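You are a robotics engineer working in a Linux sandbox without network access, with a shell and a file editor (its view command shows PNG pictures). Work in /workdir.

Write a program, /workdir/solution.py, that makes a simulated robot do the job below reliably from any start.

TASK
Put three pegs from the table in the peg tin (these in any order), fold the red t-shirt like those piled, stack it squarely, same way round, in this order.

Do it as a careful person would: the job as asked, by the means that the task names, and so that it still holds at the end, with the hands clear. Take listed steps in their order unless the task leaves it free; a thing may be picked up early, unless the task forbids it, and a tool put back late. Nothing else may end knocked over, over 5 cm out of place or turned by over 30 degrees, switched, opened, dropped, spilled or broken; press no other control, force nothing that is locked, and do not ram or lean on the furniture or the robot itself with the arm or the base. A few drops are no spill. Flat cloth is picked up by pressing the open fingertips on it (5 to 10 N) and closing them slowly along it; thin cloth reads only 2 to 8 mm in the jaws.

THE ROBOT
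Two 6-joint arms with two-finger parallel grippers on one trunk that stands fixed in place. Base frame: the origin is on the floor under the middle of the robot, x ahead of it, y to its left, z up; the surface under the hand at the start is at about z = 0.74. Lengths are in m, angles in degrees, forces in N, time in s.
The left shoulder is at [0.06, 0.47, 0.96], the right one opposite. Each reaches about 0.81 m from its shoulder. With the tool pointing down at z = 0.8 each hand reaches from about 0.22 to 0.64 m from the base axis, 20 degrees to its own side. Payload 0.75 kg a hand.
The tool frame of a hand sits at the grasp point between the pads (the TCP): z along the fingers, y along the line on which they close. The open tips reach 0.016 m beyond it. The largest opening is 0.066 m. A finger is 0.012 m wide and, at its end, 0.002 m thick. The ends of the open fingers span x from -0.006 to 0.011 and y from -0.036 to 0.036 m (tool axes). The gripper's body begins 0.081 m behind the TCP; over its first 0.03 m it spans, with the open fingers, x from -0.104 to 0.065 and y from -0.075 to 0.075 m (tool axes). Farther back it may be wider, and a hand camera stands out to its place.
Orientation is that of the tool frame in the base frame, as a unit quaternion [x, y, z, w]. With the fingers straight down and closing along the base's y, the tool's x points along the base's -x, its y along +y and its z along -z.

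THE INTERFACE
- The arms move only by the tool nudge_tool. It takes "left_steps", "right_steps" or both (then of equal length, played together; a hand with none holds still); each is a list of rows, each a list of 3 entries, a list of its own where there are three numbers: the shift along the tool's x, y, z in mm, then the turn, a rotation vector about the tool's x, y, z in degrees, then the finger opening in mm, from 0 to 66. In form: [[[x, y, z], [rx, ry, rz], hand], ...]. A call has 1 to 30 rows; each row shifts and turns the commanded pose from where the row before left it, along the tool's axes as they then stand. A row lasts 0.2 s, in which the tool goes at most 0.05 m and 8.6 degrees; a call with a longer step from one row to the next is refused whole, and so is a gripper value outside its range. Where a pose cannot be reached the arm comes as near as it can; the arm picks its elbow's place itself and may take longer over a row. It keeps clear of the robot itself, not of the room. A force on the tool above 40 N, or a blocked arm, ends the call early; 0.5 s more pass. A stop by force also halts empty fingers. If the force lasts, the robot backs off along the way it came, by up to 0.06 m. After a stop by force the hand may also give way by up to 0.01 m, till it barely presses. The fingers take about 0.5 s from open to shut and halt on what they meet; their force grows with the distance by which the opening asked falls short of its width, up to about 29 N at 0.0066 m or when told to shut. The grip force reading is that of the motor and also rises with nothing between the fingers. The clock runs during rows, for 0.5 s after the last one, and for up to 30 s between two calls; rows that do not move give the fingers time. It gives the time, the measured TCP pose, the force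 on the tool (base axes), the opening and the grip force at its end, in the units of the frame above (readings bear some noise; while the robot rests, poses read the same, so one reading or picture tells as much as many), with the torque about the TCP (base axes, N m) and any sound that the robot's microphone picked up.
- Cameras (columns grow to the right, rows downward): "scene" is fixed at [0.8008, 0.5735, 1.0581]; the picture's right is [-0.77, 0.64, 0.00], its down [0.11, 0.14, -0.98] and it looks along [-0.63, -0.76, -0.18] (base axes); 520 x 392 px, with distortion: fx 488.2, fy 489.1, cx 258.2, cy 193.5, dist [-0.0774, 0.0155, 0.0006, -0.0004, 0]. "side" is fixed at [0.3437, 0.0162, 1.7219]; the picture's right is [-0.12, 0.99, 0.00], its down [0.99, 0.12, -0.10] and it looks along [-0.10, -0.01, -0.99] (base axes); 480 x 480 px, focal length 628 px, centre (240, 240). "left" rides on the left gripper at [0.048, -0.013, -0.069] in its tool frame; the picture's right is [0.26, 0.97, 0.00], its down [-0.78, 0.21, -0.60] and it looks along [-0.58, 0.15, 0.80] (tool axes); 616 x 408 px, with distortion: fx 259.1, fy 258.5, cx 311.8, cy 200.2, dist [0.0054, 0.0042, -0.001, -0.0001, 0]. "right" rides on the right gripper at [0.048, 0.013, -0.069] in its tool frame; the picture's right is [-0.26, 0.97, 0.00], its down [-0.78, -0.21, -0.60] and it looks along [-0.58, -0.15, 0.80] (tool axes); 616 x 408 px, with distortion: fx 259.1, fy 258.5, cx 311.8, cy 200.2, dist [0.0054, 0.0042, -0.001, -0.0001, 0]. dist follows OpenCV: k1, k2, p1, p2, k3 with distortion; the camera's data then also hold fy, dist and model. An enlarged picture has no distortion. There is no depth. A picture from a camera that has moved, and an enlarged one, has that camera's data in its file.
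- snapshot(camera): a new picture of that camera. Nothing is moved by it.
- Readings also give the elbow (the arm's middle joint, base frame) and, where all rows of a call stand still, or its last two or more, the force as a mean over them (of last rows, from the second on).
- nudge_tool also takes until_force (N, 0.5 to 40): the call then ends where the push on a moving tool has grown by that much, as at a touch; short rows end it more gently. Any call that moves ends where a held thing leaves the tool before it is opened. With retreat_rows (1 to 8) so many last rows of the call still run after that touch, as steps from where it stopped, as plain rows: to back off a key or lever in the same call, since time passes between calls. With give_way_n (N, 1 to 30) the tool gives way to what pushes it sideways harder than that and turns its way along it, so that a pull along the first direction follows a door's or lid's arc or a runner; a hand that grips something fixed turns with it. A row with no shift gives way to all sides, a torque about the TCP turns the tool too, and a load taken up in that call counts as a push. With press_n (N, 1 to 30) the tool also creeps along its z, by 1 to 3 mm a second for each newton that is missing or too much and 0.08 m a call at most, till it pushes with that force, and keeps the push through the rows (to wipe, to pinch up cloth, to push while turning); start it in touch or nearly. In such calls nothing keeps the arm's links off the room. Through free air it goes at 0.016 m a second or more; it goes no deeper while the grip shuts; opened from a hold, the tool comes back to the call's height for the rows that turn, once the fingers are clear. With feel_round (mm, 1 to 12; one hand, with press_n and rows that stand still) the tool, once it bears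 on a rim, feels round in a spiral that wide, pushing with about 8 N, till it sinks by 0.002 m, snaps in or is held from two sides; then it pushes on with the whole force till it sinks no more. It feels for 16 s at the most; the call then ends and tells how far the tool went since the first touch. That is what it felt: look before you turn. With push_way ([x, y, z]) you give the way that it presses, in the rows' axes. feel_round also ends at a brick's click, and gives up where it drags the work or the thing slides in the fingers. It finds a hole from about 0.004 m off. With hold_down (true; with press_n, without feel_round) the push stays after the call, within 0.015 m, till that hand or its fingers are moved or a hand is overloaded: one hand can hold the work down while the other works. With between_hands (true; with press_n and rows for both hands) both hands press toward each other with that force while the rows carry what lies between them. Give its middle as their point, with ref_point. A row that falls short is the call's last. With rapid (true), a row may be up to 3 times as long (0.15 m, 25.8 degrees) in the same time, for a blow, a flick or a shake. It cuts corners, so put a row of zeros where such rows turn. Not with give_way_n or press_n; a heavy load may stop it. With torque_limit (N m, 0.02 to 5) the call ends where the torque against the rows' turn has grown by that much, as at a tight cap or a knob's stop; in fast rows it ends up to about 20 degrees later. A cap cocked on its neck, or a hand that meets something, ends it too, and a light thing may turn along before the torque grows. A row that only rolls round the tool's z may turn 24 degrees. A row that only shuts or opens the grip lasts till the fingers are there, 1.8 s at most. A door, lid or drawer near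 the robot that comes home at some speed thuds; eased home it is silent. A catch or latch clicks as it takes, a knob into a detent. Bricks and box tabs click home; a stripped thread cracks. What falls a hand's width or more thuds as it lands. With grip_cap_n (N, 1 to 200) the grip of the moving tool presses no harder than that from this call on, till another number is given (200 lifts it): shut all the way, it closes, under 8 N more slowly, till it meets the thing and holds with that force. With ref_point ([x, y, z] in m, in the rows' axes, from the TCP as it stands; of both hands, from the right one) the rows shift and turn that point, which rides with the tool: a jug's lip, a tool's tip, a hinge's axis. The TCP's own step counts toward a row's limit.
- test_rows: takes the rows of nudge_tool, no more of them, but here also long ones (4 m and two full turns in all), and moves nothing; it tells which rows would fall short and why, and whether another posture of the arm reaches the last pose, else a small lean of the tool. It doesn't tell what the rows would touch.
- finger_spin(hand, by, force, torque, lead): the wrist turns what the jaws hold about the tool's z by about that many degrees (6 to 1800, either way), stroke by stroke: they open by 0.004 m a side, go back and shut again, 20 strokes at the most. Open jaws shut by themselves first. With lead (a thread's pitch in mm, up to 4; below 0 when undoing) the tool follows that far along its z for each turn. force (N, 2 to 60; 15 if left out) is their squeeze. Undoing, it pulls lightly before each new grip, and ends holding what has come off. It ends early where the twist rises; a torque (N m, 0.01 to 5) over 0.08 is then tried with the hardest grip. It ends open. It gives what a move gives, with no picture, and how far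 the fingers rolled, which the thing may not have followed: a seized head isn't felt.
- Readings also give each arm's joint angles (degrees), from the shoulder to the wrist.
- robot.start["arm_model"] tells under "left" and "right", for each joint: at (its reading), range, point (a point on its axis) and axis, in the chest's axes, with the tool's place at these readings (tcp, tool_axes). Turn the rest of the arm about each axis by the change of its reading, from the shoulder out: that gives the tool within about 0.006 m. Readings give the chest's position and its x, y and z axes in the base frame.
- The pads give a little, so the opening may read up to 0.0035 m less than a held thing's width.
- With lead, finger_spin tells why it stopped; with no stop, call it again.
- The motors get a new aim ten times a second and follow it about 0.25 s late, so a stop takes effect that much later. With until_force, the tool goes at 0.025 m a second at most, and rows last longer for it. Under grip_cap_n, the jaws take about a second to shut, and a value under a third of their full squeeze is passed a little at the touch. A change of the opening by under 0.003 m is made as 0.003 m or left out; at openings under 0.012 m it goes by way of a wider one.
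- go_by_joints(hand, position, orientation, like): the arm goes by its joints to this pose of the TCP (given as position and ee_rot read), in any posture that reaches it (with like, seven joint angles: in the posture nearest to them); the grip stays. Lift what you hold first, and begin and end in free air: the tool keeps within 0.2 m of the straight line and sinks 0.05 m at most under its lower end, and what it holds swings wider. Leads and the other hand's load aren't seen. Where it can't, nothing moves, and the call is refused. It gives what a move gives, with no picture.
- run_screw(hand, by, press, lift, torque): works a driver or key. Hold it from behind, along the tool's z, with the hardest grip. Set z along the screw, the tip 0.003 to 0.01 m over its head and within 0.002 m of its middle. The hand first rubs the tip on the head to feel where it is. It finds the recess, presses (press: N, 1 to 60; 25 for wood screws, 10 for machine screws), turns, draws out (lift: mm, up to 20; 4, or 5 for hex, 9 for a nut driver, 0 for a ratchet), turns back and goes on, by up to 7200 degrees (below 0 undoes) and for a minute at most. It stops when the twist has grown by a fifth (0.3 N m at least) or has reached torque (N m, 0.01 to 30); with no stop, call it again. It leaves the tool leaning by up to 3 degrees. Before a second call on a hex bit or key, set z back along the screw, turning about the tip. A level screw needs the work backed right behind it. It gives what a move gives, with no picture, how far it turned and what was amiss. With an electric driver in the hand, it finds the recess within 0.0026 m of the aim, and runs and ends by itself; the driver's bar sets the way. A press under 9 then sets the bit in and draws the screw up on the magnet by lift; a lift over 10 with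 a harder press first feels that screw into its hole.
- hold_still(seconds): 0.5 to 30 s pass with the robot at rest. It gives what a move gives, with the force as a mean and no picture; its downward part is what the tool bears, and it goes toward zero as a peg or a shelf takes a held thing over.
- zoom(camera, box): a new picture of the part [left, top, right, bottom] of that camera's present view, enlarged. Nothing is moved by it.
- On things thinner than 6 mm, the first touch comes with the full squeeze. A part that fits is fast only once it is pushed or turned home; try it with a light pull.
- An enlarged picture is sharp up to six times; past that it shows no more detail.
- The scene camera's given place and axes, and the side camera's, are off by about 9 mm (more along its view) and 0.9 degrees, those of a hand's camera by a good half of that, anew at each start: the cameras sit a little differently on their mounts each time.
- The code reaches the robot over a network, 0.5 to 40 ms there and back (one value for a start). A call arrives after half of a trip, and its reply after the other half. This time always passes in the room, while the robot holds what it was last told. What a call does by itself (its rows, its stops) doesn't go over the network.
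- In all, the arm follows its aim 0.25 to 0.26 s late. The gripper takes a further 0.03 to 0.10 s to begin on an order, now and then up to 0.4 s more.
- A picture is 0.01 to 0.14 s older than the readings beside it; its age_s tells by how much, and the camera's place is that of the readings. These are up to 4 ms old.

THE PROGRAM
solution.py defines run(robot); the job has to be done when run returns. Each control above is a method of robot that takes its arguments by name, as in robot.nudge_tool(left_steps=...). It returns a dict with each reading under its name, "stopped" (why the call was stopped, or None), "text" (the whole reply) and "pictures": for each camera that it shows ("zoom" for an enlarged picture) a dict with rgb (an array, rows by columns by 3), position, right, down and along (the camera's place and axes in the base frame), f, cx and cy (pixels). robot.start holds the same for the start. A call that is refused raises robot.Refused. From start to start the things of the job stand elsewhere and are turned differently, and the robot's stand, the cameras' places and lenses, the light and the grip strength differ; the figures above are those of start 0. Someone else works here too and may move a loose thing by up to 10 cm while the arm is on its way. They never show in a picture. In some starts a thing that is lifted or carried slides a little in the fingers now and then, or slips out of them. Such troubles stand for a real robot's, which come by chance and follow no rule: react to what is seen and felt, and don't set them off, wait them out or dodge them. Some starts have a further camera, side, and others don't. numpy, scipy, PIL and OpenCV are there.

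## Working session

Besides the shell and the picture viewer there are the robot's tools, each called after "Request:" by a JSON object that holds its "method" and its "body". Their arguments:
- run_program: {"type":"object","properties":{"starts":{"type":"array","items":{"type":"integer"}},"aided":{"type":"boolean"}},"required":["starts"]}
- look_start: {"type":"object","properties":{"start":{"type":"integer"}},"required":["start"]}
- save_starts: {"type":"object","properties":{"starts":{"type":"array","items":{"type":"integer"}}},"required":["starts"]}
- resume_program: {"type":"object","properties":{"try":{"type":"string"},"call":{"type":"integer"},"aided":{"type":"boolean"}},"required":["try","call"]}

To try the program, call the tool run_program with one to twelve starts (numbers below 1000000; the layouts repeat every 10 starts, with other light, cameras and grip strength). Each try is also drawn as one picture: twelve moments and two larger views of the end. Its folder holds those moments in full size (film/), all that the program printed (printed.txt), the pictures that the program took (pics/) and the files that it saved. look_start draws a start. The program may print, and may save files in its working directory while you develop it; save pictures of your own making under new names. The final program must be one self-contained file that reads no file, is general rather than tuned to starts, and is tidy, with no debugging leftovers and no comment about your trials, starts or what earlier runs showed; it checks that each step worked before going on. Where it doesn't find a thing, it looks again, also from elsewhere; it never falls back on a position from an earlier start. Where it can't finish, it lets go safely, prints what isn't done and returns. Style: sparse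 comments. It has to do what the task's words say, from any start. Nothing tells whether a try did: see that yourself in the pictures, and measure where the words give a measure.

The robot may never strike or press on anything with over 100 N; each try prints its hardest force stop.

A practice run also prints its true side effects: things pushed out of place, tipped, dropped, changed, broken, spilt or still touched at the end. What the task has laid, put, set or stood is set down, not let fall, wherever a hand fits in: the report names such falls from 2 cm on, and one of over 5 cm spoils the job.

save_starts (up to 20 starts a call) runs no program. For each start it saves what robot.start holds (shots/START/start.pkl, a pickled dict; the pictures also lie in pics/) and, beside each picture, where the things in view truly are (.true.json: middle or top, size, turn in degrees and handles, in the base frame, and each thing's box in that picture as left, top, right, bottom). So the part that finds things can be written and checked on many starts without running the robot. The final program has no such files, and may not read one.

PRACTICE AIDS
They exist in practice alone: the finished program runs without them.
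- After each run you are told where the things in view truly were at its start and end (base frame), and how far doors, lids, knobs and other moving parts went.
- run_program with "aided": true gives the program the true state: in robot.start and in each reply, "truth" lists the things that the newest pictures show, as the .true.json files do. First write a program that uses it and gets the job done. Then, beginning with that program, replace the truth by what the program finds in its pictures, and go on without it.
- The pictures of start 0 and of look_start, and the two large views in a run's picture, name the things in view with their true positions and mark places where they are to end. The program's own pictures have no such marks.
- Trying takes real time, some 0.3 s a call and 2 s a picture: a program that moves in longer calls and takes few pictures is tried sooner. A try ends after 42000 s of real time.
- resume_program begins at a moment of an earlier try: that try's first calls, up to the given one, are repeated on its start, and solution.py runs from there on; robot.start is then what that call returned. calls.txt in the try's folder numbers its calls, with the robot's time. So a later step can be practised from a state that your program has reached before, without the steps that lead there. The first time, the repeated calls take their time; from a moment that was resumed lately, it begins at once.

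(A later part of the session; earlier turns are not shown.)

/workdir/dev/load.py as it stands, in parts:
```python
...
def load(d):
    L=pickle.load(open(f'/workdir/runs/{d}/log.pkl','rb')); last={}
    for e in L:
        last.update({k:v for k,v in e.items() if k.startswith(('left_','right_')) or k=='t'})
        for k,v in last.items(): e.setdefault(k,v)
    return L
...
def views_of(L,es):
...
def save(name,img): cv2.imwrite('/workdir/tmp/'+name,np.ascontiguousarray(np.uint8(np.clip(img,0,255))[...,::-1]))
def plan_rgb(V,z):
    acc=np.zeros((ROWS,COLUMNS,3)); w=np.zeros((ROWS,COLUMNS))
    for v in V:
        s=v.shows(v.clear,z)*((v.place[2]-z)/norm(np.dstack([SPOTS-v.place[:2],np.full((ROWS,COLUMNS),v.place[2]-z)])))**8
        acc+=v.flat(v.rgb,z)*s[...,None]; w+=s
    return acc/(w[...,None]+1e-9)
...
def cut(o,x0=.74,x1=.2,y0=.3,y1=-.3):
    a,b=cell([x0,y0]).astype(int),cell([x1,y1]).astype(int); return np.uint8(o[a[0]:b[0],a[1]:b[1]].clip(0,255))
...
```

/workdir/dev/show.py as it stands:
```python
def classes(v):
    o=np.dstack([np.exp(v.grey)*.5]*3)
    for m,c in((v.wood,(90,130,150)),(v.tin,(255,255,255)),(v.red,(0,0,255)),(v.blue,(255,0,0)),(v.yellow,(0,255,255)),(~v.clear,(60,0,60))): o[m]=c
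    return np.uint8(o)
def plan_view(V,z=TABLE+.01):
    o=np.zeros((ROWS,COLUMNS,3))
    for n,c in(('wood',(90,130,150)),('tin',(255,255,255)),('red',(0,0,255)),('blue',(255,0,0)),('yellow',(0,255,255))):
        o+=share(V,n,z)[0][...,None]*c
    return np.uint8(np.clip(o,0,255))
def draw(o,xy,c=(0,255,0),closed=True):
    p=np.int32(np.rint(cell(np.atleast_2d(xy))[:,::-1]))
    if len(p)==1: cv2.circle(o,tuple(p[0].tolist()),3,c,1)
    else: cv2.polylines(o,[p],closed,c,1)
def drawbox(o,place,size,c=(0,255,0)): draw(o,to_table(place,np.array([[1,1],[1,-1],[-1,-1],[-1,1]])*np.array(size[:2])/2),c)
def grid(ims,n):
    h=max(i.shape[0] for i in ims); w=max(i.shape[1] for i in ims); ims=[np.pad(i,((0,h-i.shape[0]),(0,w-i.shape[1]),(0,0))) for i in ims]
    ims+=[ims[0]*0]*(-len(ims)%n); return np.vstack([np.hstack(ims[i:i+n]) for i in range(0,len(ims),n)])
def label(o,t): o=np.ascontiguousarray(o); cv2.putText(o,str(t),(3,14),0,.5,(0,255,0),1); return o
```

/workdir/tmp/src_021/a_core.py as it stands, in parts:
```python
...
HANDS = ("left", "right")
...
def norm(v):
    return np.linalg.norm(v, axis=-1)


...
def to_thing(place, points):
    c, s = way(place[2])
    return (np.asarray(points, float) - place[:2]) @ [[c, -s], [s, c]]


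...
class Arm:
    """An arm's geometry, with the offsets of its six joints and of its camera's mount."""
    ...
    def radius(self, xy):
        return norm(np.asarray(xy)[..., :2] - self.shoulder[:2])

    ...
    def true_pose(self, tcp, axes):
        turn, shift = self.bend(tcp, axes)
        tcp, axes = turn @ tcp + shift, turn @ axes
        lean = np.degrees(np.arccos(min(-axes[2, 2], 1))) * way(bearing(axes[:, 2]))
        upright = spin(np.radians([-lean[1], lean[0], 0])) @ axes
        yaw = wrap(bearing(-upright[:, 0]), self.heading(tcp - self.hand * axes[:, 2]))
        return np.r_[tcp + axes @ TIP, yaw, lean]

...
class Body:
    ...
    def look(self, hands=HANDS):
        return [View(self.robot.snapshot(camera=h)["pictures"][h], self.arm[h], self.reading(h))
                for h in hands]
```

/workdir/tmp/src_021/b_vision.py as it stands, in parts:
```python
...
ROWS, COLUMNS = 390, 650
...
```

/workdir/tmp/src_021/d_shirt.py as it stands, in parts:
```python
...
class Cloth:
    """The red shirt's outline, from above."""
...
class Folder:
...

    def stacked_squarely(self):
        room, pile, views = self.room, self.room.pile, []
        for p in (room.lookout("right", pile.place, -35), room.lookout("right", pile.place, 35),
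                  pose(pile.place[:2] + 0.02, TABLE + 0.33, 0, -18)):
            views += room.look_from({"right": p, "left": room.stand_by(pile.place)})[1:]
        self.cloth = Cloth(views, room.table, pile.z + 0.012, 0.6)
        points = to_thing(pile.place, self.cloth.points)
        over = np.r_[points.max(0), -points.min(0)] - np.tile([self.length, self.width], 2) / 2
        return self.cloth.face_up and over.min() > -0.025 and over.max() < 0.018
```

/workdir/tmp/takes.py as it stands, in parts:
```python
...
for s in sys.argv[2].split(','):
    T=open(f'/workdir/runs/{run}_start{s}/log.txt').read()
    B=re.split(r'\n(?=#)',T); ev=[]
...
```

```bash
cd /workdir && cat > tmp/p1.py <<'E'
exec(open('/workdir/dev/load.py').read())
run=sys.argv[1]
for s in sys.argv[2].split(','):
    L=load(f'{run}_start{s}')
    arms={h:Arm(h,L[0]) for h in HANDS}
    print('==',s)
    groups=[];cur=[]
    for e in L:
        if e['call']=='nudge_tool' and e['who'].startswith('slide_pile'): cur.append(e)
        elif cur: groups.append(cur); cur=[]
    for g in groups:
        h=[k[:-6] for k in g[-1]['kw'] if k.endswith('_steps')][0]
        g=[e for e in g if list(k for k in e['kw'] if k.endswith('_steps'))==[h+'_steps']]
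        out=[]
        for e in g[:-1]:
            arms[h].offsets=e['offsets'][h]
            p=arms[h].true_pose(np.array(e[h+'_position']),Rotation.from_quat(e[h+'_ee_rot']).as_matrix())
            F=e[h+'_force']
            out.append(f"z{(p[2]-.74)*1e3:4.1f} F{np.hypot(*F[:2]):2.0f},{F[2]:3.0f}"+('!' if e['stopped'] else ' '))
            if len(out)==1: p0=p
        print(f"#{g[0]['n']} {h[0]} ({p0[0]:.2f},{p0[1]:.2f}) r{arms[h].radius(p0):.2f} yaw{p0[3]:4.0f} lean{norm(p0[4:]):3.0f} ->({p[0]:.2f},{p[1]:.2f})",' | '.join(out))
E
python tmp/p1.py 021 52,54,55,56,57,58,59,60,61,62,63
```

```text
== 52
#252 r (0.41,-0.61) r0.38 yaw 118 lean 22 ->(0.32,-0.44) z 4.9 F 1,  5  | z 5.1 F 9,  4  | z 5.0 F 8,  3  | z 4.6 F 7,  4  | z 4.1 F 3, -1 
#265 r (0.34,-0.46) r0.28 yaw  94 lean 22 ->(0.33,-0.26) z 4.5 F 1,  4  | z 4.4 F 3,  3  | z 4.1 F 3,  1  | z 5.7 F 4,  3  | z 5.9 F 5,  2 
#278 r (0.34,-0.29) r0.33 yaw  90 lean 22 ->(0.34,-0.28) z 6.2 F 1,  2  | z 3.7 F 3,  0!
#288 r (0.33,-0.29) r0.33 yaw  90 lean 22 ->(0.34,-0.28) z 5.4 F 2,  1  | z 3.7 F 2,  0!
#298 r (0.33,-0.29) r0.33 yaw  89 lean 22 ->(0.33,-0.11) z 5.4 F 1,  2  | z 4.4 F 5,  1  | z 4.1 F 5,  2  | z 4.5 F 6,  2  | z 4.8 F 5,  2 
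#329 l (0.34,0.10) r0.46 yaw -92 lean 23 ->(0.34,-0.12) z 4.4 F 1,  3  | z 2.0 F 7,  3  | z 3.3 F 9,  2  | z 5.4 F12,  2  | z 4.9 F15,  2 
#342 r (0.32,-0.10) r0.45 yaw -91 lean 23 ->(0.32,-0.23) z 3.3 F 9,  4  | z 3.6 F 9,  1  | z 3.3 F 7, -1  | z 4.4 F 6, -3  | z 5.8 F 6, -3 
#355 r (0.30,-0.20) r0.36 yaw -87 lean 22 ->(0.31,-0.41) z 3.9 F 1,  2  | z 3.5 F 6, -0  | z 3.5 F 4, -3  | z 6.2 F 5, -3  | z 6.2 F 3, -3 
== 54
#232 r (0.61,-0.40) r0.56 yaw 169 lean 10 ->(0.44,-0.37) z 4.6 F 2,  1  | z 1.5 F14,  2  | z 1.5 F10, -0  | z 3.9 F 6, -2  | z 6.8 F 7, -3 
#245 r (0.30,-0.46) r0.24 yaw  79 lean 23 ->(0.30,-0.46) z 4.5 F 1,  2  | z 3.2 F 2,  7!
#255 r (0.30,-0.46) r0.24 yaw  87 lean 16 ->(0.31,-0.29) z 5.9 F 2,  3  | z 4.1 F 2,  0  | z 4.8 F 1,  1  | z 4.5 F 5,  2  | z 4.9 F 6,  2 
#268 r (0.33,-0.32) r0.31 yaw  78 lean 22 ->(0.33,-0.31) z 6.2 F 1,  3  | z 4.1 F 5,  7!
#278 r (0.35,-0.32) r0.32 yaw  88 lean 22 ->(0.36,-0.28) z 6.0 F 2,  2  | z 3.5 F26, 22  | z 3.7 F 6,  2!
#289 r (0.36,-0.30) r0.34 yaw  96 lean 22 ->(0.37,-0.28) z 4.1 F 8,  9  | z 3.7 F 6, -1!
#299 r (0.36,-0.30) r0.35 yaw  96 lean 22 ->(0.34,-0.11) z 6.2 F 1,  3  | z 3.8 F 4,  3  | z 3.8 F 6,  4  | z 4.3 F15, 11  | z 4.2 F 6,  3 
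#330 l (0.28,0.10) r0.43 yaw -85 lean 22 ->(0.29,0.09) z 3.9 F 1,  3  | z 2.1 F 5,  1!
#340 l (0.28,0.11) r0.42 yaw -80 lean 22 ->(0.32,-0.13) z 2.6 F 3,  4  | z 5.7 F 7,  2  | z 2.0 F 8,  2  | z 4.6 F11,  2  | z 7.2 F12,  2 
#353 r (0.26,-0.26) r0.29 yaw  33 lean  0 ->(0.36,-0.16) z 3.5 F 2,  2  | z 3.2 F 6,  2  | z 4.5 F 8,  4  | z 5.9 F 6,  2  | z 6.1 F 8,  4 
== 55
#234 r (0.42,-0.54) r0.37 yaw 104 lean 23 ->(0.35,-0.28) z 3.5 F 2,  2  | z 3.3 F 5, -1  | z 5.6 F 4, -4  | z 6.6 F 4, -4  | z 6.9 F 1, -2 
#247 r (0.36,-0.30) r0.34 yaw  97 lean 23 ->(0.34,-0.08) z 5.3 F 1,  2  | z 3.5 F 2,  2  | z 7.1 F 4,  2  | z 3.8 F 6,  2  | z 6.5 F 7,  1 
#278 l (0.35,0.13) r0.45 yaw -92 lean 23 ->(0.34,-0.12) z 5.6 F 1,  2  | z 3.7 F 6,  3  | z 4.5 F 7,  3  | z 4.4 F10,  2  | z 4.4 F12,  3 
#291 r (0.35,-0.10) r0.47 yaw -80 lean 22 ->(0.38,-0.32) z 5.8 F 1,  2  | z 3.7 F 8,  7  | z 3.6 F 5,  6  | z 3.4 F 5,  3  | z 3.2 F 4,  2 
== 56
#220 r (0.49,-0.66) r0.47 yaw 101 lean 22 ->(0.41,-0.29) z 4.8 F 1,  2  | z 2.7 F 6,  3  | z 2.7 F 5, -1  | z 5.1 F 6, -3  | z 4.4 F 6, -4 
#233 r (0.41,-0.32) r0.38 yaw 109 lean 22 ->(0.33,-0.11) z 6.6 F 2,  2  | z 2.9 F 6,  8  | z 2.6 F 3,  2  | z 5.5 F 6,  2  | z 4.8 F 5,  2 
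#264 l (0.32,0.10) r0.45 yaw -86 lean 23 ->(0.34,-0.13) z 3.6 F 1,  2  | z 3.2 F 6,  2  | z 3.9 F 7,  2  | z 5.2 F11,  2  | z 5.8 F14,  3 
#277 r (0.33,-0.11) r0.45 yaw -71 lean 23 ->(0.39,-0.28) z 5.7 F 1,  2  | z 2.7 F 6,  4  | z 2.4 F 7, -2  | z 4.7 F 5, -4  | z 6.3 F 6, -4 
#290 r (0.40,-0.26) r0.40 yaw -71 lean 22 ->(0.47,-0.44) z 5.1 F 2,  1  | z 3.0 F 4,  5  | z 2.5 F 4, -2  | z 3.6 F 2, -1  | z 9.1 F 5,  0 
== 57
#223 r (0.38,-0.50) r0.32 yaw 102 lean 23 ->(0.33,-0.24) z 5.5 F 1,  2  | z 3.5 F 4,  4  | z 3.6 F 4, -4  | z 5.2 F 2, -2  | z 9.6 F 4,  2 
#236 r (0.33,-0.26) r0.34 yaw  90 lean 23 ->(0.33,-0.10) z 5.8 F 2,  3  | z 3.2 F 4,  1  | z 5.1 F 5,  3  | z 5.2 F 4,  2  | z 4.0 F 5,  3 
#267 l (0.35,0.11) r0.46 yaw -94 lean 22 ->(0.33,-0.09) z 5.6 F 1,  2  | z 0.3 F 6,  2  | z 5.8 F 8,  2  | z 3.7 F10,  2  | z 5.0 F12,  3 
#280 r (0.33,-0.07) r0.48 yaw -86 lean 22 ->(0.34,-0.29) z 5.6 F 1,  3  | z 2.9 F 7,  6  | z 3.0 F 5,  1  | z 3.0 F 6, -1  | z 5.4 F 5, -4 
== 58
#220 r (0.49,-0.52) r0.44 yaw 109 lean 22 ->(0.41,-0.27) z 2.1 F 5,  2  | z 2.0 F 7,  2  | z 2.1 F 6, -2  | z 3.8 F 6, -3  | z 6.1 F 4, -4 
#233 r (0.40,-0.30) r0.38 yaw 110 lean 22 ->(0.33,-0.08) z 4.8 F 2,  3  | z 2.6 F 8,  6  | z 2.4 F 1, -1  | z 6.8 F 5,  3  | z 4.6 F 5,  2 
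#264 l (0.35,0.13) r0.44 yaw -95 lean 23 ->(0.35,0.11) z 4.2 F 2,  2  | z 3.5 F 8, -1!
#274 l (0.39,0.13) r0.47 yaw-101 lean 22 ->(0.32,-0.10) z 3.6 F 3,  5  | z 3.5 F11,  8  | z 4.0 F 8,  3  | z 4.0 F10,  2  | z 4.3 F12,  2 
#287 r (0.35,-0.06) r0.50 yaw -78 lean 22 ->(0.39,-0.24) z 4.9 F 2,  2  | z 1.0 F11,  1  | z 1.9 F 8, -3  | z 4.4 F 7, -3  | z 6.9 F 7, -3 
#300 r (0.40,-0.21) r0.43 yaw -94 lean 22 ->(0.39,-0.44) z 5.6 F 0,  2  | z 1.6 F10,  1  | z 2.1 F 8, -1  | z 2.4 F 5, -4  | z 7.2 F 7, -3 
== 59
#92 r (0.34,-0.22) r0.37 yaw -72 lean 21 ->(0.36,-0.29) z 6.6 F 1,  2  | z 3.6 F 9,  2  | z 3.1 F 6,  3  | z 2.8 F 6, -2  | z 4.8 F 6, -4 
#264 r (0.42,-0.50) r0.36 yaw 109 lean 23 ->(0.36,-0.30) z 4.4 F 4,  2  | z 2.6 F 4, -1  | z 5.1 F 5, -4  | z 6.7 F 4, -3  | z 6.0 F 4, -4 
#277 r (0.36,-0.33) r0.33 yaw 100 lean 23 ->(0.33,-0.11) z 5.4 F 1,  2  | z 3.6 F 4,  3  | z 6.6 F 5,  2  | z 5.4 F 5,  3  | z 5.8 F 6,  1 
#308 l (0.32,0.10) r0.45 yaw -88 lean 22 ->(0.32,-0.09) z 5.2 F 1,  1  | z 1.5 F 6,  1  | z 4.4 F 7,  2  | z 4.7 F 9,  2  | z 5.8 F10,  1 
#321 r (0.31,-0.08) r0.47 yaw -80 lean 22 ->(0.34,-0.24) z 5.0 F 1,  1  | z 4.4 F11,  4  | z 3.7 F 6,  5  | z 3.2 F 7,  1  | z 3.2 F 7, -3 
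== 60
#220 r (0.39,-0.56) r0.34 yaw  92 lean 23 ->(0.38,-0.28) z 3.8 F 4,  4  | z 4.0 F 5,  2  | z 3.9 F 3, -2  | z 6.7 F 3,  1  | z 7.8 F 4,  3 
#233 r (0.37,-0.30) r0.35 yaw 100 lean 22 ->(0.33,-0.09) z 4.4 F 1,  6  | z 4.4 F11, 12  | z 4.5 F 4,  4  | z 4.5 F 6,  4  | z 4.4 F 7,  3 
#246 r (0.35,-0.11) r0.46 yaw  88 lean 22 ->(0.35,-0.07) z 5.9 F 1,  2  | z 4.3 F12, 11  | z 4.5 F 6,  3  | z 4.4 F 7,  2  | z 5.1 F 6,  2 
#277 l (0.35,0.14) r0.44 yaw -92 lean 23 ->(0.34,-0.12) z 5.7 F 1,  2  | z 2.7 F 6,  4  | z 2.9 F 9,  2  | z 3.1 F11,  1  | z 4.8 F15,  1 
#290 r (0.35,-0.11) r0.47 yaw -84 lean 22 ->(0.37,-0.35) z 4.7 F 3,  5  | z 4.6 F 6,  6  | z 4.2 F 5,  4  | z 4.0 F 5,  0  | z 3.8 F 5, -1 
== 61
#250 r (0.43,-0.58) r0.39 yaw  87 lean 23 ->(0.43,-0.27) z 4.6 F 1,  2  | z 2.4 F 5,  1  | z 2.5 F 0, -1  | z 9.4 F 4,  1  | z 7.5 F 5,  2 
#263 r (0.42,-0.30) r0.40 yaw 112 lean 22 ->(0.34,-0.08) z 7.4 F 2,  2  | z 2.6 F 8,  6  | z 2.1 F 2,  0  | z 7.4 F 5,  2  | z 4.5 F 6,  2 
#294 l (0.35,0.13) r0.45 yaw -92 lean 23 ->(0.35,-0.12) z 5.6 F 1,  2  | z 1.9 F 6,  2  | z 1.5 F 7,  2  | z 5.2 F10,  2  | z 5.8 F13,  2 
#307 r (0.37,-0.10) r0.49 yaw -73 lean 22 ->(0.44,-0.35) z 5.6 F 1,  2  | z 2.2 F 6,  4  | z 1.9 F 7,  1  | z 2.5 F 7, -4  | z 5.4 F 7, -3 
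== 62
#229 r (0.42,-0.61) r0.38 yaw 118 lean 22 ->(0.31,-0.42) z 5.5 F 1,  8  | z 5.7 F10,  4  | z 5.4 F 9,  5  | z 5.0 F 6,  1  | z 4.7 F 8,  4 
#242 r (0.34,-0.44) r0.28 yaw  94 lean 22 ->(0.33,-0.25) z 5.5 F 1,  3  | z 4.7 F 6,  7  | z 4.5 F 4,  5  | z 5.7 F 4,  2  | z 4.4 F 5,  2 
#255 r (0.33,-0.28) r0.33 yaw  90 lean 22 ->(0.34,-0.28) z 4.5 F 1,  5  | z 4.3 F 2,  1!
#265 r (0.33,-0.29) r0.33 yaw  90 lean 22 ->(0.34,-0.28) z 5.1 F 1,  2  | z 4.3 F 1,  2!
#275 r (0.33,-0.29) r0.33 yaw  90 lean 22 ->(0.34,-0.28) z 4.3 F 2,  8  | z 4.5 F 2,  2!
#285 r (0.33,-0.29) r0.33 yaw  90 lean 22 ->(0.34,-0.28) z 5.2 F 2,  2  | z 4.4 F 1,  1!
#295 r (0.33,-0.29) r0.33 yaw  89 lean 22 ->(0.34,-0.28) z 5.4 F 0,  3  | z 4.4 F 2,  1!
#305 r (0.34,-0.05) r0.51 yaw -91 lean 23 ->(0.33,-0.19) z 4.4 F 9,  8  | z 4.3 F13,  4  | z 4.3 F 7,  2  | z 3.8 F 6,  1  | z 4.1 F 6, -3 
#318 r (0.32,-0.17) r0.39 yaw -91 lean 22 ->(0.31,-0.40) z 5.1 F 1,  2  | z 4.5 F 8,  4  | z 3.8 F 5, -1  | z 5.0 F 3, -3  | z 5.6 F 3, -3 
#520 r (0.40,-0.60) r0.36 yaw 113 lean 23 ->(0.30,-0.33) z 5.4 F 5,  8  | z 5.5 F 9,  4  | z 5.1 F 5,  1  | z 4.4 F 4, -3  | z 4.9 F 4, -4 
#533 r (0.32,-0.36) r0.28 yaw  89 lean 22 ->(0.32,-0.36) z 5.2 F 2,  2  | z 4.7 F 2,  0!
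#543 r (0.31,-0.37) r0.27 yaw  85 lean 22 ->(0.31,-0.37) z 4.7 F 2,  1  | z 4.3 F 1, -1!
#553 r (0.31,-0.36) r0.27 yaw  85 lean 22 ->(0.31,-0.35) z 4.7 F 2,  2  | z 4.3 F 3, -1!
#563 r (0.31,-0.37) r0.27 yaw  84 lean 22 ->(0.31,-0.36) z 4.4 F 0,  1  | z 4.5 F 3,  0!
#573 r (0.31,-0.36) r0.27 yaw  86 lean 22 ->(0.31,-0.36) z 5.5 F 2,  2  | z 4.2 F 2,  0!
#583 r (0.31,-0.37) r0.27 yaw  85 lean 22 ->(0.31,-0.36) z 5.7 F 1,  2  | z 4.0 F 1, -0!
#593 r (0.30,-0.12) r0.42 yaw -95 lean 22 ->(0.28,-0.29) z 4.1 F 4,  4  | z 4.2 F10,  1  | z 4.0 F 7, -1  | z 4.4 F 4, -3  | z 6.5 F 4, -3 
#606 r (0.29,-0.26) r0.31 yaw -71 lean 22 ->(0.33,-0.40) z 4.8 F 0,  1  | z 4.3 F 9,  3  | z 4.0 F 4,  0  | z 4.1 F 4, -4  | z 5.6 F 4, -4 
== 63
#229 r (0.43,-0.52) r0.37 yaw  85 lean 23 ->(0.45,-0.30) z 4.7 F 2,  2  | z 4.2 F 2,  1  | z 5.8 F 6,  3  | z 6.3 F 7,  2  | z 5.9 F 6,  2 
#242 r (0.43,-0.32) r0.40 yaw 109 lean 22 ->(0.40,-0.23) z 5.1 F 2,  2  | z 3.0 F 5,  0  | z 2.1 F 5,  0  | z 2.8 F 2, -2  | z 8.2 F 4, -0 
#255 r (0.39,-0.26) r0.39 yaw 109 lean 22 ->(0.33,-0.10) z 4.8 F 1,  3  | z 2.7 F 2, -0  | z 2.2 F 2, -1  | z 8.5 F 5,  3  | z 5.5 F 6,  2 
#286 l (0.33,0.11) r0.45 yaw -91 lean 22 ->(0.34,0.10) z 4.7 F 1,  4  | z 4.2 F 5, -1!
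#296 l (0.32,0.11) r0.45 yaw -82 lean 22 ->(0.33,0.10) z 5.9 F 3,  1  | z 4.5 F 5,  2!
#306 l (0.33,0.11) r0.45 yaw -83 lean 22 ->(0.34,0.09) z 4.5 F 3,  8  | z 4.3 F 7, -2!
#316 l (0.33,0.11) r0.45 yaw -83 lean 23 ->(0.33,0.09) z 4.7 F 2,  2  | z 4.4 F 7, -1!
#326 l (0.33,0.11) r0.45 yaw -83 lean 22 ->(0.34,0.10) z 4.8 F 1,  2  | z 4.4 F 7, -2!
#336 l (0.33,0.11) r0.45 yaw -84 lean 22 ->(0.34,0.09) z 5.2 F 2,  2  | z 4.6 F 7, -0!
#346 l (0.32,0.11) r0.45 yaw -82 lean 22 ->(0.33,0.09) z 5.8 F 0,  2  | z 4.5 F 7, -2!
```

```bash
cd /workdir && grep -n -E "^PUSH|FAILED|^SEE|^NEAT|^pile" runs/021_start58/log.txt | cut -c1-230 | tail -16; echo; grep -n -E "^PUSH|FAILED|^SEE|^NEAT|^pile" runs/021_start54/log.txt | cut -c1-230 | tail -24; sed -n '/^class Pile/,/^def find_pile/p' src/b_vision.py; sed -n '/^def find_pile/,/^def /p' src/b_vision.py
```

```text
234:SEE 6.fold_side  place [0.228, 0.002, -177.846] pile [0.455, -0.405, 19.499]
257:SEE 7.fold_side  place [0.228, 0.002, -177.846] pile [0.455, -0.405, 19.499]
280:SEE 8.fold_side  place [0.228, 0.002, -177.846] pile [0.455, -0.405, 19.499]
303:SEE 9.fold_side  place [0.228, 0.002, -177.846] pile [0.455, -0.405, 19.499]
332:SEE 10.see_packet  place [0.228, 0.002, -177.846] pile [0.455, -0.405, 19.499]
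333:NEAT True [-0.004, -0.006] fill 0.924 True
340:PUSH from [0.455, -0.405, 19.07] skew 0.0 goal [0.345, 0.018, 0.0] -> ([0.376, -0.178, 19.07] right [0.494, -0.519, 0.745, 109.07, -7.188, 20.793] [0.409, -0.273, 0.745, 109.07, -7.188, 20.793])
362:PUSH from [0.379, -0.182, 19.07] skew 5.032 goal [0.345, 0.018, -5.032] -> ([0.354, 0.017, -4.93] right [0.4, -0.302, 0.745, 109.07, -7.188, 20.793] [0.327, -0.082, 0.745, 85.07, 1.891, 21.919])
384:PUSH from [0.356, 0.011, -4.93] skew 4.137 goal [0.345, 0.018, -4.137] -> None
422:SEE 11.work True place [0.619, 0.018, 180.0] pile [0.356, 0.011, -0.793]
423:PUSH from [0.356, 0.011, -4.93] skew 4.137 goal [0.455, -0.405, 14.933] -> ([0.384, -0.217, 19.07] left [0.35, 0.133, 0.745, -94.93, -1.891, -21.919] [0.335, -0.127, 0.745, -70.93, 7.188, -20.793])
429:#265 slide_pile<return_pile<<module><_run_code rows 3 t 335.0 real 3890 FAILED stopped in row 3 (left hand): the force on the tool passed its limit at 40 N (the readings are from after the stop); the commanded pose is now the 
439:PUSH from [0.373, -0.014, 77.664] skew 6.0 goal [0.455, -0.405, 13.07] -> ([0.371, -0.214, 101.664] left [0.384, 0.127, 0.745, -102.336, -4.7, -21.492] [0.329, -0.1, 0.745, -78.336, 4.448, -21.546])
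461:PUSH from [0.358, -0.202, 101.664] skew 0.519 goal [0.455, -0.405, 18.552] -> ([0.368, -0.362, 85.664] right [0.345, -0.061, 0.745, -78.336, 4.448, -21.546] [0.393, -0.243, 0.745, -94.336, -1.663, -21.937])
483:PUSH from [0.37, -0.345, 85.664] skew 2.225 goal [0.455, -0.405, 16.846] -> ([0.314, -0.537, 61.664] right [0.4, -0.207, 0.745, -94.336, -1.663, -21.937] [0.388, -0.44, 0.745, -118.336, -10.442, -19.364])
505:PUSH from [0.287, -0.491, 55.918] skew -6.0 goal [0.455, -0.405, 25.07] -> None

223:SEE 5.spread  place [0.296, 0.031, 177.306] pile [0.479, -0.374, -11.808]
247:SEE 6.fold_side  place [0.231, 0.0, -177.122] pile [0.479, -0.374, -11.808]
276:SEE 7.fold_side  place [0.231, 0.0, -177.122] pile [0.479, -0.374, -11.808]
299:SEE 8.fold_side  place [0.231, 0.0, -177.122] pile [0.479, -0.374, -11.808]
322:SEE 9.fold_side  place [0.231, 0.0, -177.122] pile [0.479, -0.374, -11.808]
351:SEE 10.see_packet  place [0.231, 0.0, -177.122] pile [0.479, -0.374, -11.808]
352:NEAT True [0.006, 0.005] fill 0.867 True
359:PUSH from [0.478, -0.373, -11.444] skew 0.0 goal [0.341, -0.011, 5.906] -> ([0.331, -0.343, -11.444] right [0.613, -0.4, 0.745, 168.556, -9.801, 1.984] [0.446, -0.366, 0.745, 168.556, -9.801, 1.984])
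381:PUSH from [0.316, -0.343, -11.444] skew 3.454 goal [0.341, -0.011, 2.452] -> ([0.339, -0.165, -3.444] right [0.299, -0.463, 0.745, 78.556, 4.365, 21.563] [0.34, -0.265, 0.745, 86.556, 1.321, 21.96])
387:#246 slide_pile<fetch_pile<stack<work rows 3 t 313.3 real 3505 FAILED stopped in row 3 (right hand): the force on the tool passed its limit at 48 N (the readings are from after the stop); the commanded pose is now the measured
397:PUSH from [0.317, -0.344, -3.444] skew -4.187 goal [0.341, -0.011, 10.093] -> ([0.336, -0.195, -11.444] right [0.301, -0.463, 0.745, 86.556, 0.961, 15.971] [0.308, -0.292, 0.745, 78.556, 3.174, 15.682])
419:PUSH from [0.341, -0.197, -11.444] skew 2.068 goal [0.341, -0.011, 3.838] -> ([0.353, -0.007, 4.556] right [0.331, -0.317, 0.745, 78.556, 4.365, 21.563] [0.374, -0.106, 0.745, 94.556, -1.748, 21.93])
425:#269 slide_pile<fetch_pile<stack<work rows 3 t 343.5 real 3622 FAILED stopped in row 3 (right hand): the force on the tool passed its limit at 48 N (the readings are from after the stop); the commanded pose is now the measured
435:PUSH from [0.342, -0.198, -2.873] skew -6.0 goal [0.341, -0.011, 11.906] -> ([0.331, -0.008, 9.127] right [0.346, -0.319, 0.745, 87.127, 1.103, 21.972] [0.357, -0.106, 0.745, 99.127, -3.49, 21.721])
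443:#280 slide_pile<fetch_pile<stack<work rows 5 t 357.2 real 3669 FAILED stopped in row 2 (right hand): the force on the tool passed its limit at 48 N (the readings are from after the stop); the commanded pose is now the measured
453:PUSH from [0.346, -0.18, 7.09] skew -6.0 goal [0.341, -0.011, 11.906] -> ([0.325, -0.011, 7.09] right [0.361, -0.299, 0.745, 97.09, -2.715, 21.832] [0.337, -0.111, 0.745, 97.09, -2.715, 21.832])
459:#290 slide_pile<fetch_pile<stack<work rows 3 t 370.7 real 3719 FAILED stopped in row 3 (right hand): the force on the tool passed its limit at 40 N (the readings are from after the stop); the commanded pose is now the measured
469:PUSH from [0.345, -0.18, 7.071] skew -6.0 goal [0.341, -0.011, 11.906] -> ([0.325, -0.011, 7.071] right [0.36, -0.299, 0.745, 97.071, -2.708, 21.833] [0.337, -0.111, 0.745, 97.071, -2.708, 21.833])
528:SEE 11.work False place [0.611, 0.017, 185.906] pile [0.316, -0.011, 8.268]
529:PUSH from [0.316, -0.011, 7.071] skew 1.196 goal [0.478, -0.373, -12.64] -> ([0.385, -0.21, 31.071] left [0.283, 0.106, 0.745, -82.929, 2.708, -21.833] [0.318, -0.133, 0.745, -58.929, 11.354, -18.844])
535:#331 slide_pile<return_pile<<module><_run_code rows 3 t 427.1 real 4315 FAILED stopped in row 3 (left hand): the force on the tool passed its limit at 42 N (the readings are from after the stop); the commanded pose is now the 
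545:PUSH from [0.315, -0.011, 9.708] skew -6.0 goal [0.478, -0.373, -5.444] -> ([0.389, -0.197, 33.708] left [0.277, 0.104, 0.745, -80.292, 3.71, -21.685] [0.318, -0.124, 0.745, -56.292, 12.209, -18.301])
567:PUSH from [0.389, -0.202, 33.708] skew 2.937 goal [0.478, -0.373, -14.38] -> ([0.481, -0.162, 13.708] right [0.258, -0.252, 0.745, 33.708, 0.0, 0.0] [0.359, -0.159, 0.745, 13.708, 0.0, 0.0])
589:PUSH from [0.488, -0.156, 13.708] skew 1.071 goal [0.478, -0.373, -12.514] -> None
class Pile:
    """The pile of folded shirts: its place, its size, the height of its top and the colour of that."""

    def __init__(self, mask, z):
        self.place, self.length, self.width = bounds(mask)
        self.z, self.colour = z, "yellow"

    @property
    def mask(self):
        return box_depth(to_thing(self.place, SPOTS), self.length, self.width) > 0

    def follow(self, views):
        """Finds the pile again near its last place; False if it isn't seen there."""
        part, _ = share(views, self.colour, self.z - 0.008 * (self.colour == "yellow"))
        points = lattice(self.length + 0.04, self.width + 0.04, 0.004)
        depth = box_depth(points, self.length, self.width)
        place, score = search(blur(part > 0.7, 1.5), points, contrast((depth > 0) & (depth < 0.02), depth < 0),
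                              self.place[2] + np.arange(-32, 33, 4), norm(SPOTS - self.place[:2]) < 0.18)
        if score > 0.4:
            self.place = place
        return score > 0.4


def outline(views, colour, area, z, level=0.7):
    return largest(grow(grow((share(views, colour, z)[0] > level) & area, -2), 2))


def agreed_height(views, colour, area, heights):
    """The height at which the views agree best on the outline of the coloured thing."""
    def doubt(z):
        part, _ = share(views, colour, z)
        return (part * (1 - part))[area].sum()
    return min(heights, key=doubt)


def find_pile(views, area):
def find_pile(views, area):
    """The top shirt of the pile, with the angle toward its collar; None if it isn't seen."""
    rough = outline(views, "yellow", area, TABLE + 0.03)
    if rough.sum() * CELL ** 2 < 0.025:
        return None
    around = grow(rough, 20)
    z = agreed_height(views, "yellow", around, TABLE + np.arange(0.01, 0.08, 0.004))
    top = outline(views, "yellow", around, z)
    pile = Pile(top, z + 0.008)
    if top.sum() * CELL ** 2 < 0.85 * pile.length * pile.width or not pile.follow(views):
        return None
    along, across = np.moveaxis(to_thing(pile.place, SPOTS), -1, 0)
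    seams = []
    for view in views:
        grey = view.flat(view.grey, pile.z)
        seen = grow(view.shows(view.clear & view.yellow, pile.z), -4) & (abs(across) < 0.3 * pile.width)
        lines = (blur(grey, 0.7) - blur(grey, 2)) ** 2
        ends = [lines[seen & (end * along > 0.25 * pile.length)] for end in (1, -1)]
        if min(map(len, ends)) > 300:
            seams.append(np.log(ends[0].mean() / ends[1].mean()))
    if not seams:
        return None
    pile.place[2] = wrap(pile.place[2] + 180 * (np.mean(seams) < 0))
    return pile
```

```bash
cd /workdir && cat src/b_vision.py
```

```text
# ---------------------------------------------------------------- pictures

CELL = 0.002
CORNER = np.array([0.92, 0.5])
ROWS, COLUMNS = 390, 650


def spot(cells):
    return CORNER - CELL * np.asarray(cells, float)


def cell(xy):
    return (CORNER - np.asarray(xy, float)) / CELL


SPOTS = spot(np.moveaxis(np.mgrid[:ROWS, :COLUMNS], 0, -1))


def cheapest(cost):
    return spot(np.unravel_index(cost.argmin(), cost.shape))


def disc(radius):
    return cv2.getStructuringElement(cv2.MORPH_ELLIPSE, (2 * radius + 1,) * 2)


def grow(mask, radius):
    step = cv2.dilate if radius > 0 else cv2.erode
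    return step(mask.astype(np.uint8), disc(abs(radius))) > 0


def blur(image, sigma):
    return cv2.GaussianBlur(image.astype(np.float32), (0, 0), sigma)


def sample(image, xy):
    return ndimage.map_coordinates(image, np.moveaxis(cell(xy), -1, 0), order=1, mode="nearest")


def largest(mask):
    labels, count = ndimage.label(mask)
    return labels == 1 + np.bincount(labels[mask], minlength=count + 2)[1:].argmax()


class View:
    """A hand camera's picture, sorted into colours as they stand against the table's."""

    def __init__(self, picture, arm, reading):
        self.arm, self.reading = arm, reading
        self.lens = np.array([[picture["f"], 0, picture["cx"]],
                              [0, picture.get("fy", picture["f"]), picture["cy"]], [0, 0, 1]])
        self.given = (np.array(picture["position"]), Rotation.from_matrix(
            np.array([picture["right"], picture["down"], picture["along"]]).T).as_matrix())
        self.offsets = np.zeros(6)
        self.settle()
        rgb = cv2.undistort(picture["rgb"], self.lens, np.array(picture.get("dist", [0.0] * 5)))
        self.grey = np.log(rgb.mean(2) + 6).astype(np.float32)
        red, green, blue = np.moveaxis(np.log(blur(rgb, 0.9) + 6), 2, 0)
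        colour = np.dstack([red - green, green - blue, (red + green + blue) / 3])
        seen = self.flat(colour)[cell([0.8, 0])[0].astype(int):cell([0.22, 0])[0].astype(int)]
        seen = seen[::3, ::3].reshape(-1, 3)
        seen = seen[(seen[:, 2] > 4) & (seen[:, 2] < 5.45) & (norm(seen[:, :2] - [0.07, 0.14]) < 0.15)]
        wood = np.median(seen, 0) if len(seen) > 50 else np.array([0.07, 0.14, 5.0])
        warm, yellow, light = np.moveaxis(colour - wood, 2, 0)
        dull = (abs(warm) < 0.25) & (abs(yellow + 0.08) < 0.25)
        self.clear = ~grow(grow((light < -2) | dull & (light < -0.85), -3), 7)
        self.red = (warm - yellow > 0.3) & (yellow < 0.12)
        self.blue = (warm + yellow < -0.5) & (warm < -0.12)
        self.yellow = (yellow - warm > 0.19) & (yellow > 0.15)
        self.stacked = self.red | self.yellow
        self.tin = dull & (warm + yellow < -0.085) & (warm < -0.02)
        self.wood = (abs(warm) < 0.07) & (abs(yellow) < 0.11) & (abs(light) < 0.7) & ~self.tin

    def settle(self):
        """Puts the camera where the offsets say it is."""
        turn, shift = self.arm.bend(*self.reading)
        tool, mount = turn @ self.reading[1], self.arm.offsets[6:]
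        self.place = turn @ self.given[0] + shift + tool @ mount[3:] + self.offsets[3:]
        self.axes = spin(self.offsets[:3] + tool @ mount[:3]) @ turn @ self.given[1]

    def flat(self, image, z=TABLE):
        """The image as it falls on the level plane at that height."""
        plane = np.array([[0, -CELL, CORNER[0]], [-CELL, 0, CORNER[1]], [0, 0, z]])
        plane[:, 2] -= self.place
        out = cv2.warpPerspective(image.astype(np.float32), self.lens @ self.axes.T @ plane,
                                  (COLUMNS, ROWS), flags=cv2.INTER_LINEAR | cv2.WARP_INVERSE_MAP)
        out[SPOTS @ self.axes[:2, 2] < self.place @ self.axes[:, 2] - z * self.axes[2, 2] + 0.01] = 0
        return out

    def shows(self, mask, z=TABLE):
        steep = norm(SPOTS - self.place[:2]) < 2.2 * (self.place[2] - z)
        return (self.flat(mask, z) > 0.98) & steep

    def rays(self, xy):
        return (np.c_[xy, np.full(len(xy), TABLE)] - self.place) @ self.axes

    def hits(self, rays):
        """Where the rays meet the table, and how that moves with the arm's and the view's offsets."""
        rays = rays @ self.axes.T
        rays *= (TABLE - self.place[2]) / rays[:, 2:]
        slide = np.eye(3)[:2] - rays[:, :2, None] / rays[:, 2, None, None] * [0, 0, 1]
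        change = np.concatenate([np.cross(rays[:, None], slide), slide], 2)
        points, axes = self.arm.joints(*self.reading)
        joints = np.c_[axes, np.cross(axes, self.place - points)].T
        return (self.place + rays)[:, :2], change @ np.c_[joints, np.kron(np.eye(2), self.reading[1]), np.eye(6)]

    def grain(self, sigma):
        mask = self.shows(grow(grow(self.wood, 1), -4) & self.clear).astype(np.float32)
        grey = self.flat(self.grey) * mask
        fine, coarse = (blur(grey, s) / (blur(mask, s) + 1e-4) for s in (sigma, 4 * sigma))
        return (fine - coarse) * mask, mask


def match_grain(first, second, search, size=64):
    """Patches of the table in two views: their spots in each, and how sharply they agree."""
    def product(image, patch):
        return cv2.matchTemplate(image, patch, cv2.TM_CCORR)

    shared = cv2.blur(first[1] * second[1], (size, size))
    second = [np.pad(image, search) for image in second]
    shifts = np.moveaxis(np.mgrid[-search:search + 1, -search:search + 1], 0, -1).reshape(-1, 2)
    found = []
    for row in range(0, ROWS - size, size * 2 // 3):
        for col in range(0, COLUMNS - size, size * 2 // 3):
            if shared[row + size // 2, col + size // 2] < 0.4:
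                continue
            a, a_mask = (image[row:row + size, col:col + size] for image in first)
            b, b_mask = (image[row:row + size + 2 * search, col:col + size + 2 * search] for image in second)
            score = product(b, a) / np.sqrt(np.maximum(product(b * b, a_mask) * product(b_mask, a * a), 1e-9))
            score = np.where(product(b_mask, a_mask) > 0.3 * size * size, score, 0).ravel()
            best, peak = shifts[score.argmax()], min(score.max(), 1)
            if peak < 0.55 or abs(best[0]) == search:
                continue
            weight = np.exp((score - score.max()) / (0.05 * (1.05 - peak)))
            weight /= weight.sum()
            mean = weight @ shifts
            spread = (shifts - mean).T * weight @ (shifts - mean) + 0.15 * np.eye(2)
            spread[1, 1] += 4 * search ** 2 * (abs(best[1]) == search)
            y, x = best + search
            middle = np.argwhere(a_mask * b_mask[y:y + size, x:x + size]).mean(0) + [row, col]
            found.append((spot(middle), spot(middle + mean), np.linalg.cholesky(np.linalg.inv(spread)).T / CELL))
    return [np.array(column) for column in zip(*found)]


def calibrate(arms, views):
    """Finds the arms' offsets under which the table looks alike in all views; True if it does."""
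    spread = np.r_[np.tile(np.r_[np.radians([0.7, 0.4, 0.4, 2, 2, 2.5, 0.4, 0.4, 0.4]), [0.0035] * 3], 2),
                   np.tile(np.r_[np.radians([0.12] * 3), [0.0006] * 3], len(views))]
    index = [np.r_[12 * arms.index(v.arm) + np.arange(12), 24 + 6 * k + np.arange(6)] for k, v in enumerate(views)]
    offsets = np.concatenate([thing.offsets for thing in arms + views])
    for sigma, search in ((2.2, 26), (1.6, 16), (1.1, 9), (0.8, 5)):
        grains = [view.grain(sigma) for view in views]
        pairs = [(i, j, match_grain(grains[i], grains[j], search)) for i in range(len(views)) for j in range(i)]
        pairs = [(i, j, views[i].rays(m[0]), views[j].rays(m[1]), m[2]) for i, j, m in pairs if m]
        for tolerance in (12, 8, 6, 4, 3, 2, 2, 2):
            normal, slope, misses = np.diag(spread ** -2), offsets / spread ** 2, []
            for i, j, rays_i, rays_j, sharpness in pairs:
                (a, by_a), (b, by_b) = views[i].hits(rays_i), views[j].hits(rays_j)
                miss = np.einsum("nab,nb->na", sharpness, a - b)
                change = np.zeros((len(miss), 2, len(offsets)))
                change[..., index[i]] += sharpness @ by_a
                change[..., index[j]] -= sharpness @ by_b
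                change = change.reshape(-1, len(offsets))
                weighted = change.T * np.repeat(0.25 / (1 + (norm(miss) / tolerance) ** 2), 2)
                normal += weighted @ change
                slope += weighted @ miss.ravel()
                misses.extend(norm(miss))
            offsets = offsets - np.linalg.solve(normal, slope)
            parts = np.split(offsets, np.r_[12, 24 + 6 * np.arange(len(views))])
            for thing, part in zip(arms + views, parts):
                thing.offsets = part
            for view in views:
                view.settle()
    return len(misses) > 60 and np.percentile(misses, 75) < 1.0


def share(views, colour, z):
    """For each cell at that height: which share of the views that see it show the colour; and how many do."""
    seen = [view.shows(view.clear, z) for view in views]
    count = np.sum(seen, 0)
    shown = np.sum([view.flat(getattr(view, colour), z) * s for view, s in zip(views, seen)], 0)
    return (shown / np.maximum(count, 1)).astype(np.float32), count


def lattice(length, width, step):
    u, v = (np.linspace(-side / 2, side / 2, int(round(side / step)) + 1) for side in (length, width))
    return np.stack(np.meshgrid(u, v), -1).reshape(-1, 2)


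def box_depth(points, length, width, rounding=0.0):
    """How far inside a box with round corners the points lie; below 0 outside."""
    over = abs(points) - [length / 2 - rounding, width / 2 - rounding]
    return rounding - norm(np.maximum(over, 0)) - np.minimum(over.max(-1), 0)


def refine(evidence, points, weights, place, reach=0.006):
    """The place near this one where the weighted points gather most evidence, and how much."""
    scale = np.array([reach, reach, np.degrees(reach / norm(points).max())])
    best = minimize(lambda d: -weights @ sample(evidence, to_table(place + d * scale, points)), np.zeros(3),
                    method="Nelder-Mead",
                    options={"initial_simplex": np.r_[np.zeros((1, 3)), np.eye(3)], "xatol": 0.05, "fatol": 1})
    return place + best.x * scale, -best.fun


def search(evidence, points, weights, angles, allowed, shrink=2):
    """The same, among all the allowed cells and the angles."""
    small = blur(evidence, shrink / 2)[::shrink, ::shrink]
    half = int(norm(points).max() / CELL / shrink) + 2
    best = -np.inf, None
    for angle in angles:
        kernel = np.zeros((2 * half + 1,) * 2, np.float32)
        at = np.rint(half - to_table([0, 0, angle], points) / CELL / shrink).astype(int)
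        np.add.at(kernel, tuple(at.T), weights)
        score = cv2.filter2D(small, -1, kernel, borderType=cv2.BORDER_CONSTANT)
        score[~allowed[::shrink, ::shrink]] = -1e9
        if score.max() > best[0]:
            best = score.max(), np.r_[spot(shrink * np.array(np.unravel_index(score.argmax(), score.shape))), angle]
    return refine(blur(evidence, 0.8), points, weights, best[1], CELL * shrink)


def contrast(inside, outside):
    return inside / inside.sum() - outside / outside.sum()


# ---------------------------------------------------------------- things

PEG = np.array([0.08, 0.018, 0.016])
TIN = np.array([0.138, 0.108, 0.04])
TIN_FLOOR = TABLE + 0.004


def filled(xy):
    return cv2.fillPoly(np.zeros((ROWS, COLUMNS), np.uint8), [np.int32(np.rint(cell(xy)[:, ::-1]))], 1) > 0


def distance_to(mask):
    return cv2.distanceTransform(np.uint8(~mask), cv2.DIST_L2, 5) * CELL


def find_table(views):
    wood = largest(grow(share(views, "wood", TABLE)[0] > 0.55, -5))
    table = np.ones_like(wood)
    for axis in (0, 1):
        lines = np.ma.array(SPOTS[..., axis], mask=~wood)
        low, high = np.ma.median(lines.min(axis)), np.ma.median(lines.max(axis))
        table &= (SPOTS[..., axis] > low - 0.014) & (SPOTS[..., axis] < high + 0.014)
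    return table


def find_pegs(views, tin, area, near=None):
    """The places of the pegs that lie in the area, outside the tin."""
    blue, _ = share(views, "blue", TABLE + 0.7 * PEG[2])
    evidence = np.maximum(2 * blue - 1, 0) * area * (box_depth(to_thing(tin, SPOTS), *TIN[:2]) < 0)
    wood = np.maximum(share(views, "wood", TABLE)[0], blue)
    allowed = area if near is None else area & (norm(SPOTS - near[:2]) < 0.025)
    points = lattice(0.11, 0.046, 0.002)
    depth = box_depth(points, *PEG[:2])
    weights = contrast(depth > 0, depth < -0.003)
    pegs = []
    while allowed.any() and len(pegs) < (6 if near is None else 1):
        place, score = search(evidence, points, weights, range(0, 180, 12), allowed)
        if score < 0.42:
            break
        if near is not None or sample(wood, to_table(place, points[depth < -0.008])).mean() > 0.55:
            pegs.append(place)
        evidence[box_depth(to_thing(place, SPOTS), *PEG[:2]) > -0.004] = 0
    return pegs


def find_tin(views, area):
    """The tin's place by its colour, then by the bright line of its rim; None if it isn't seen."""
    z = TABLE + TIN[2]
    tin, count = share(views, "tin", z)
    wood, _ = share(views, "wood", z)
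    points = lattice(0.19, 0.16, 0.004)
    depth = box_depth(points, *TIN[:2], 0.012)
    place, score = search(tin - wood, points, contrast(depth > 0, depth < 0), range(0, 180, 10), area, 3)
    if score < 0.6:
        return None
    seen = [view.shows(view.clear, z) for view in views]
    greys = [view.flat(view.grey, z) for view in views]
    ridge = sum(np.clip(blur(g, 0.7) - blur(g, 2.5), -0.12, 0.12) * grow(s, -3) for g, s in zip(greys, seen))
    points = lattice(0.15, 0.12, 0.001)
    points = points[abs(box_depth(points, *TIN[:2], 0.012) - 0.001) < 0.0006]
    place, _ = search(ridge / np.maximum(count, 1), points, np.ones(len(points)) / len(points),
                      place[2] + np.arange(-12, 13, 2), norm(SPOTS - place[:2]) < 0.025, 1)
    return place


def tin_stays(before, now, tin):
    """Compares two views from one place: False if bare table shows where the tin was."""
    z = TABLE + TIN[2]
    was = grow(before.shows(before.tin & before.clear, z), -2) & (box_depth(to_thing(tin, SPOTS), *TIN[:2]) > -0.04)
    return (was & now.shows(now.wood & now.clear, z)).sum() < 0.06 * was.sum()


def bounds(mask):
    """The place (with the angle along its length), length and width of the least box round the mask."""
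    middle, size, angle = cv2.minAreaRect(np.float32(SPOTS[mask]))
    return np.r_[middle, angle + 90 * (size[1] > size[0])], max(size) + CELL, min(size) + CELL


class Pile:
    """The pile of folded shirts: its place, its size, the height of its top and the colour of that."""

    def __init__(self, mask, z):
        self.place, self.length, self.width = bounds(mask)
        self.z, self.colour = z, "yellow"

    @property
    def mask(self):
        return box_depth(to_thing(self.place, SPOTS), self.length, self.width) > 0

    def follow(self, views):
        """Finds the pile again near its last place; False if it isn't seen there."""
        part, _ = share(views, self.colour, self.z - 0.008 * (self.colour == "yellow"))
        points = lattice(self.length + 0.04, self.width + 0.04, 0.004)
        depth = box_depth(points, self.length, self.width)
        place, score = search(blur(part > 0.7, 1.5), points, contrast((depth > 0) & (depth < 0.02), depth < 0),
                              self.place[2] + np.arange(-32, 33, 4), norm(SPOTS - self.place[:2]) < 0.18)
        if score > 0.4:
            self.place = place
        return score > 0.4


def outline(views, colour, area, z, level=0.7):
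    return largest(grow(grow((share(views, colour, z)[0] > level) & area, -2), 2))


def agreed_height(views, colour, area, heights):
    """The height at which the views agree best on the outline of the coloured thing."""
    def doubt(z):
        part, _ = share(views, colour, z)
        return (part * (1 - part))[area].sum()
    return min(heights, key=doubt)


def find_pile(views, area):
    """The top shirt of the pile, with the angle toward its collar; None if it isn't seen."""
    rough = outline(views, "yellow", area, TABLE + 0.03)
    if rough.sum() * CELL ** 2 < 0.025:
        return None
    around = grow(rough, 20)
    z = agreed_height(views, "yellow", around, TABLE + np.arange(0.01, 0.08, 0.004))
    top = outline(views, "yellow", around, z)
    pile = Pile(top, z + 0.008)
    if top.sum() * CELL ** 2 < 0.85 * pile.length * pile.width or not pile.follow(views):
        return None
    along, across = np.moveaxis(to_thing(pile.place, SPOTS), -1, 0)
    seams = []
    for view in views:
        grey = view.flat(view.grey, pile.z)
        seen = grow(view.shows(view.clear & view.yellow, pile.z), -4) & (abs(across) < 0.3 * pile.width)
        lines = (blur(grey, 0.7) - blur(grey, 2)) ** 2
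        ends = [lines[seen & (end * along > 0.25 * pile.length)] for end in (1, -1)]
        if min(map(len, ends)) > 300:
            seams.append(np.log(ends[0].mean() / ends[1].mean()))
    if not seams:
        return None
    pile.place[2] = wrap(pile.place[2] + 180 * (np.mean(seams) < 0))
    return pile
```

```bash
cd /workdir; ls runs/021_start52 runs/021_start52/film | head -40; cat > tmp/s1.py <<'E'
exec(open('/workdir/dev/load.py').read())
import re
run=sys.argv[1]; ims=[]
for s in sys.argv[2].split(','):
    L=load(f'{run}_start{s}')
    V=views_of(L,[e for e in L if e['who'].startswith('stacked_sq') and 'right' in e['pictures'] and e['call']=='snapshot'])
    if not V: continue
    txt=open(f'/workdir/runs/{run}_start{s}/log.txt').read()
    m=re.findall(r'SEE \S+work (\w+) place .* pile (\[.*\])',txt)[-1]; c=np.array(eval(m[1]))
    cl=Cloth(V,np.ones((ROWS,COLUMNS),bool),.794,.6); pts=to_thing(c,cl.points)
    over=np.r_[pts.max(0),-pts.min(0)]-np.tile([.229,.189],2)/2
    print(s,m[0],'over far,left,near,right',np.round(over*1e3))
    o=np.uint8(plan_rgb(V,.795)); drawbox(o,c,(.229,.189)); o=cut(o,c[0]+.18,c[0]-.18,c[1]+.18,c[1]-.18)
    ims.append(label(cv2.resize(o,(300,300),interpolation=cv2.INTER_CUBIC),f'{s} {m[0]}'))
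ims+=[np.zeros((300,300,3),np.uint8)]*(-len(ims)%5)
save('a.png',grid(ims,5))
E
python tmp/s1.py 021 52,54,55,56,57,58,59,60,61,63
```

```text
runs/021_start52:
calls.txt
film
film.png
log.pkl
log.txt
pics
printed.txt
solution.py

runs/021_start52/film:
00_0s.png
01_36s.png
02_59s.png
03_78s.png
04_102s.png
05_129s.png
06_169s.png
07_217s.png
08_271s.png
09_325s.png
10_405s.png
11_496s.png
52 False over far,left,near,right [ 1. 16.  2. -6.]
54 False over far,left,near,right [ 2. 19. -1.  1.]
55 True over far,left,near,right [ 5.  2. -3. -2.]
56 True over far,left,near,right [-8.  2.  6. -0.]
57 True over far,left,near,right [-1. 11. -7. -3.]
58 True over far,left,near,right [-4. -1.  2.  4.]
59 True over far,left,near,right [-4.  5. -0.  5.]
60 True over far,left,near,right [-1.  2. -2.  1.]
61 True over far,left,near,right [ 9.  6. -8.  3.]
63 True over far,left,near,right [-1.  0.  3.  3.]
```

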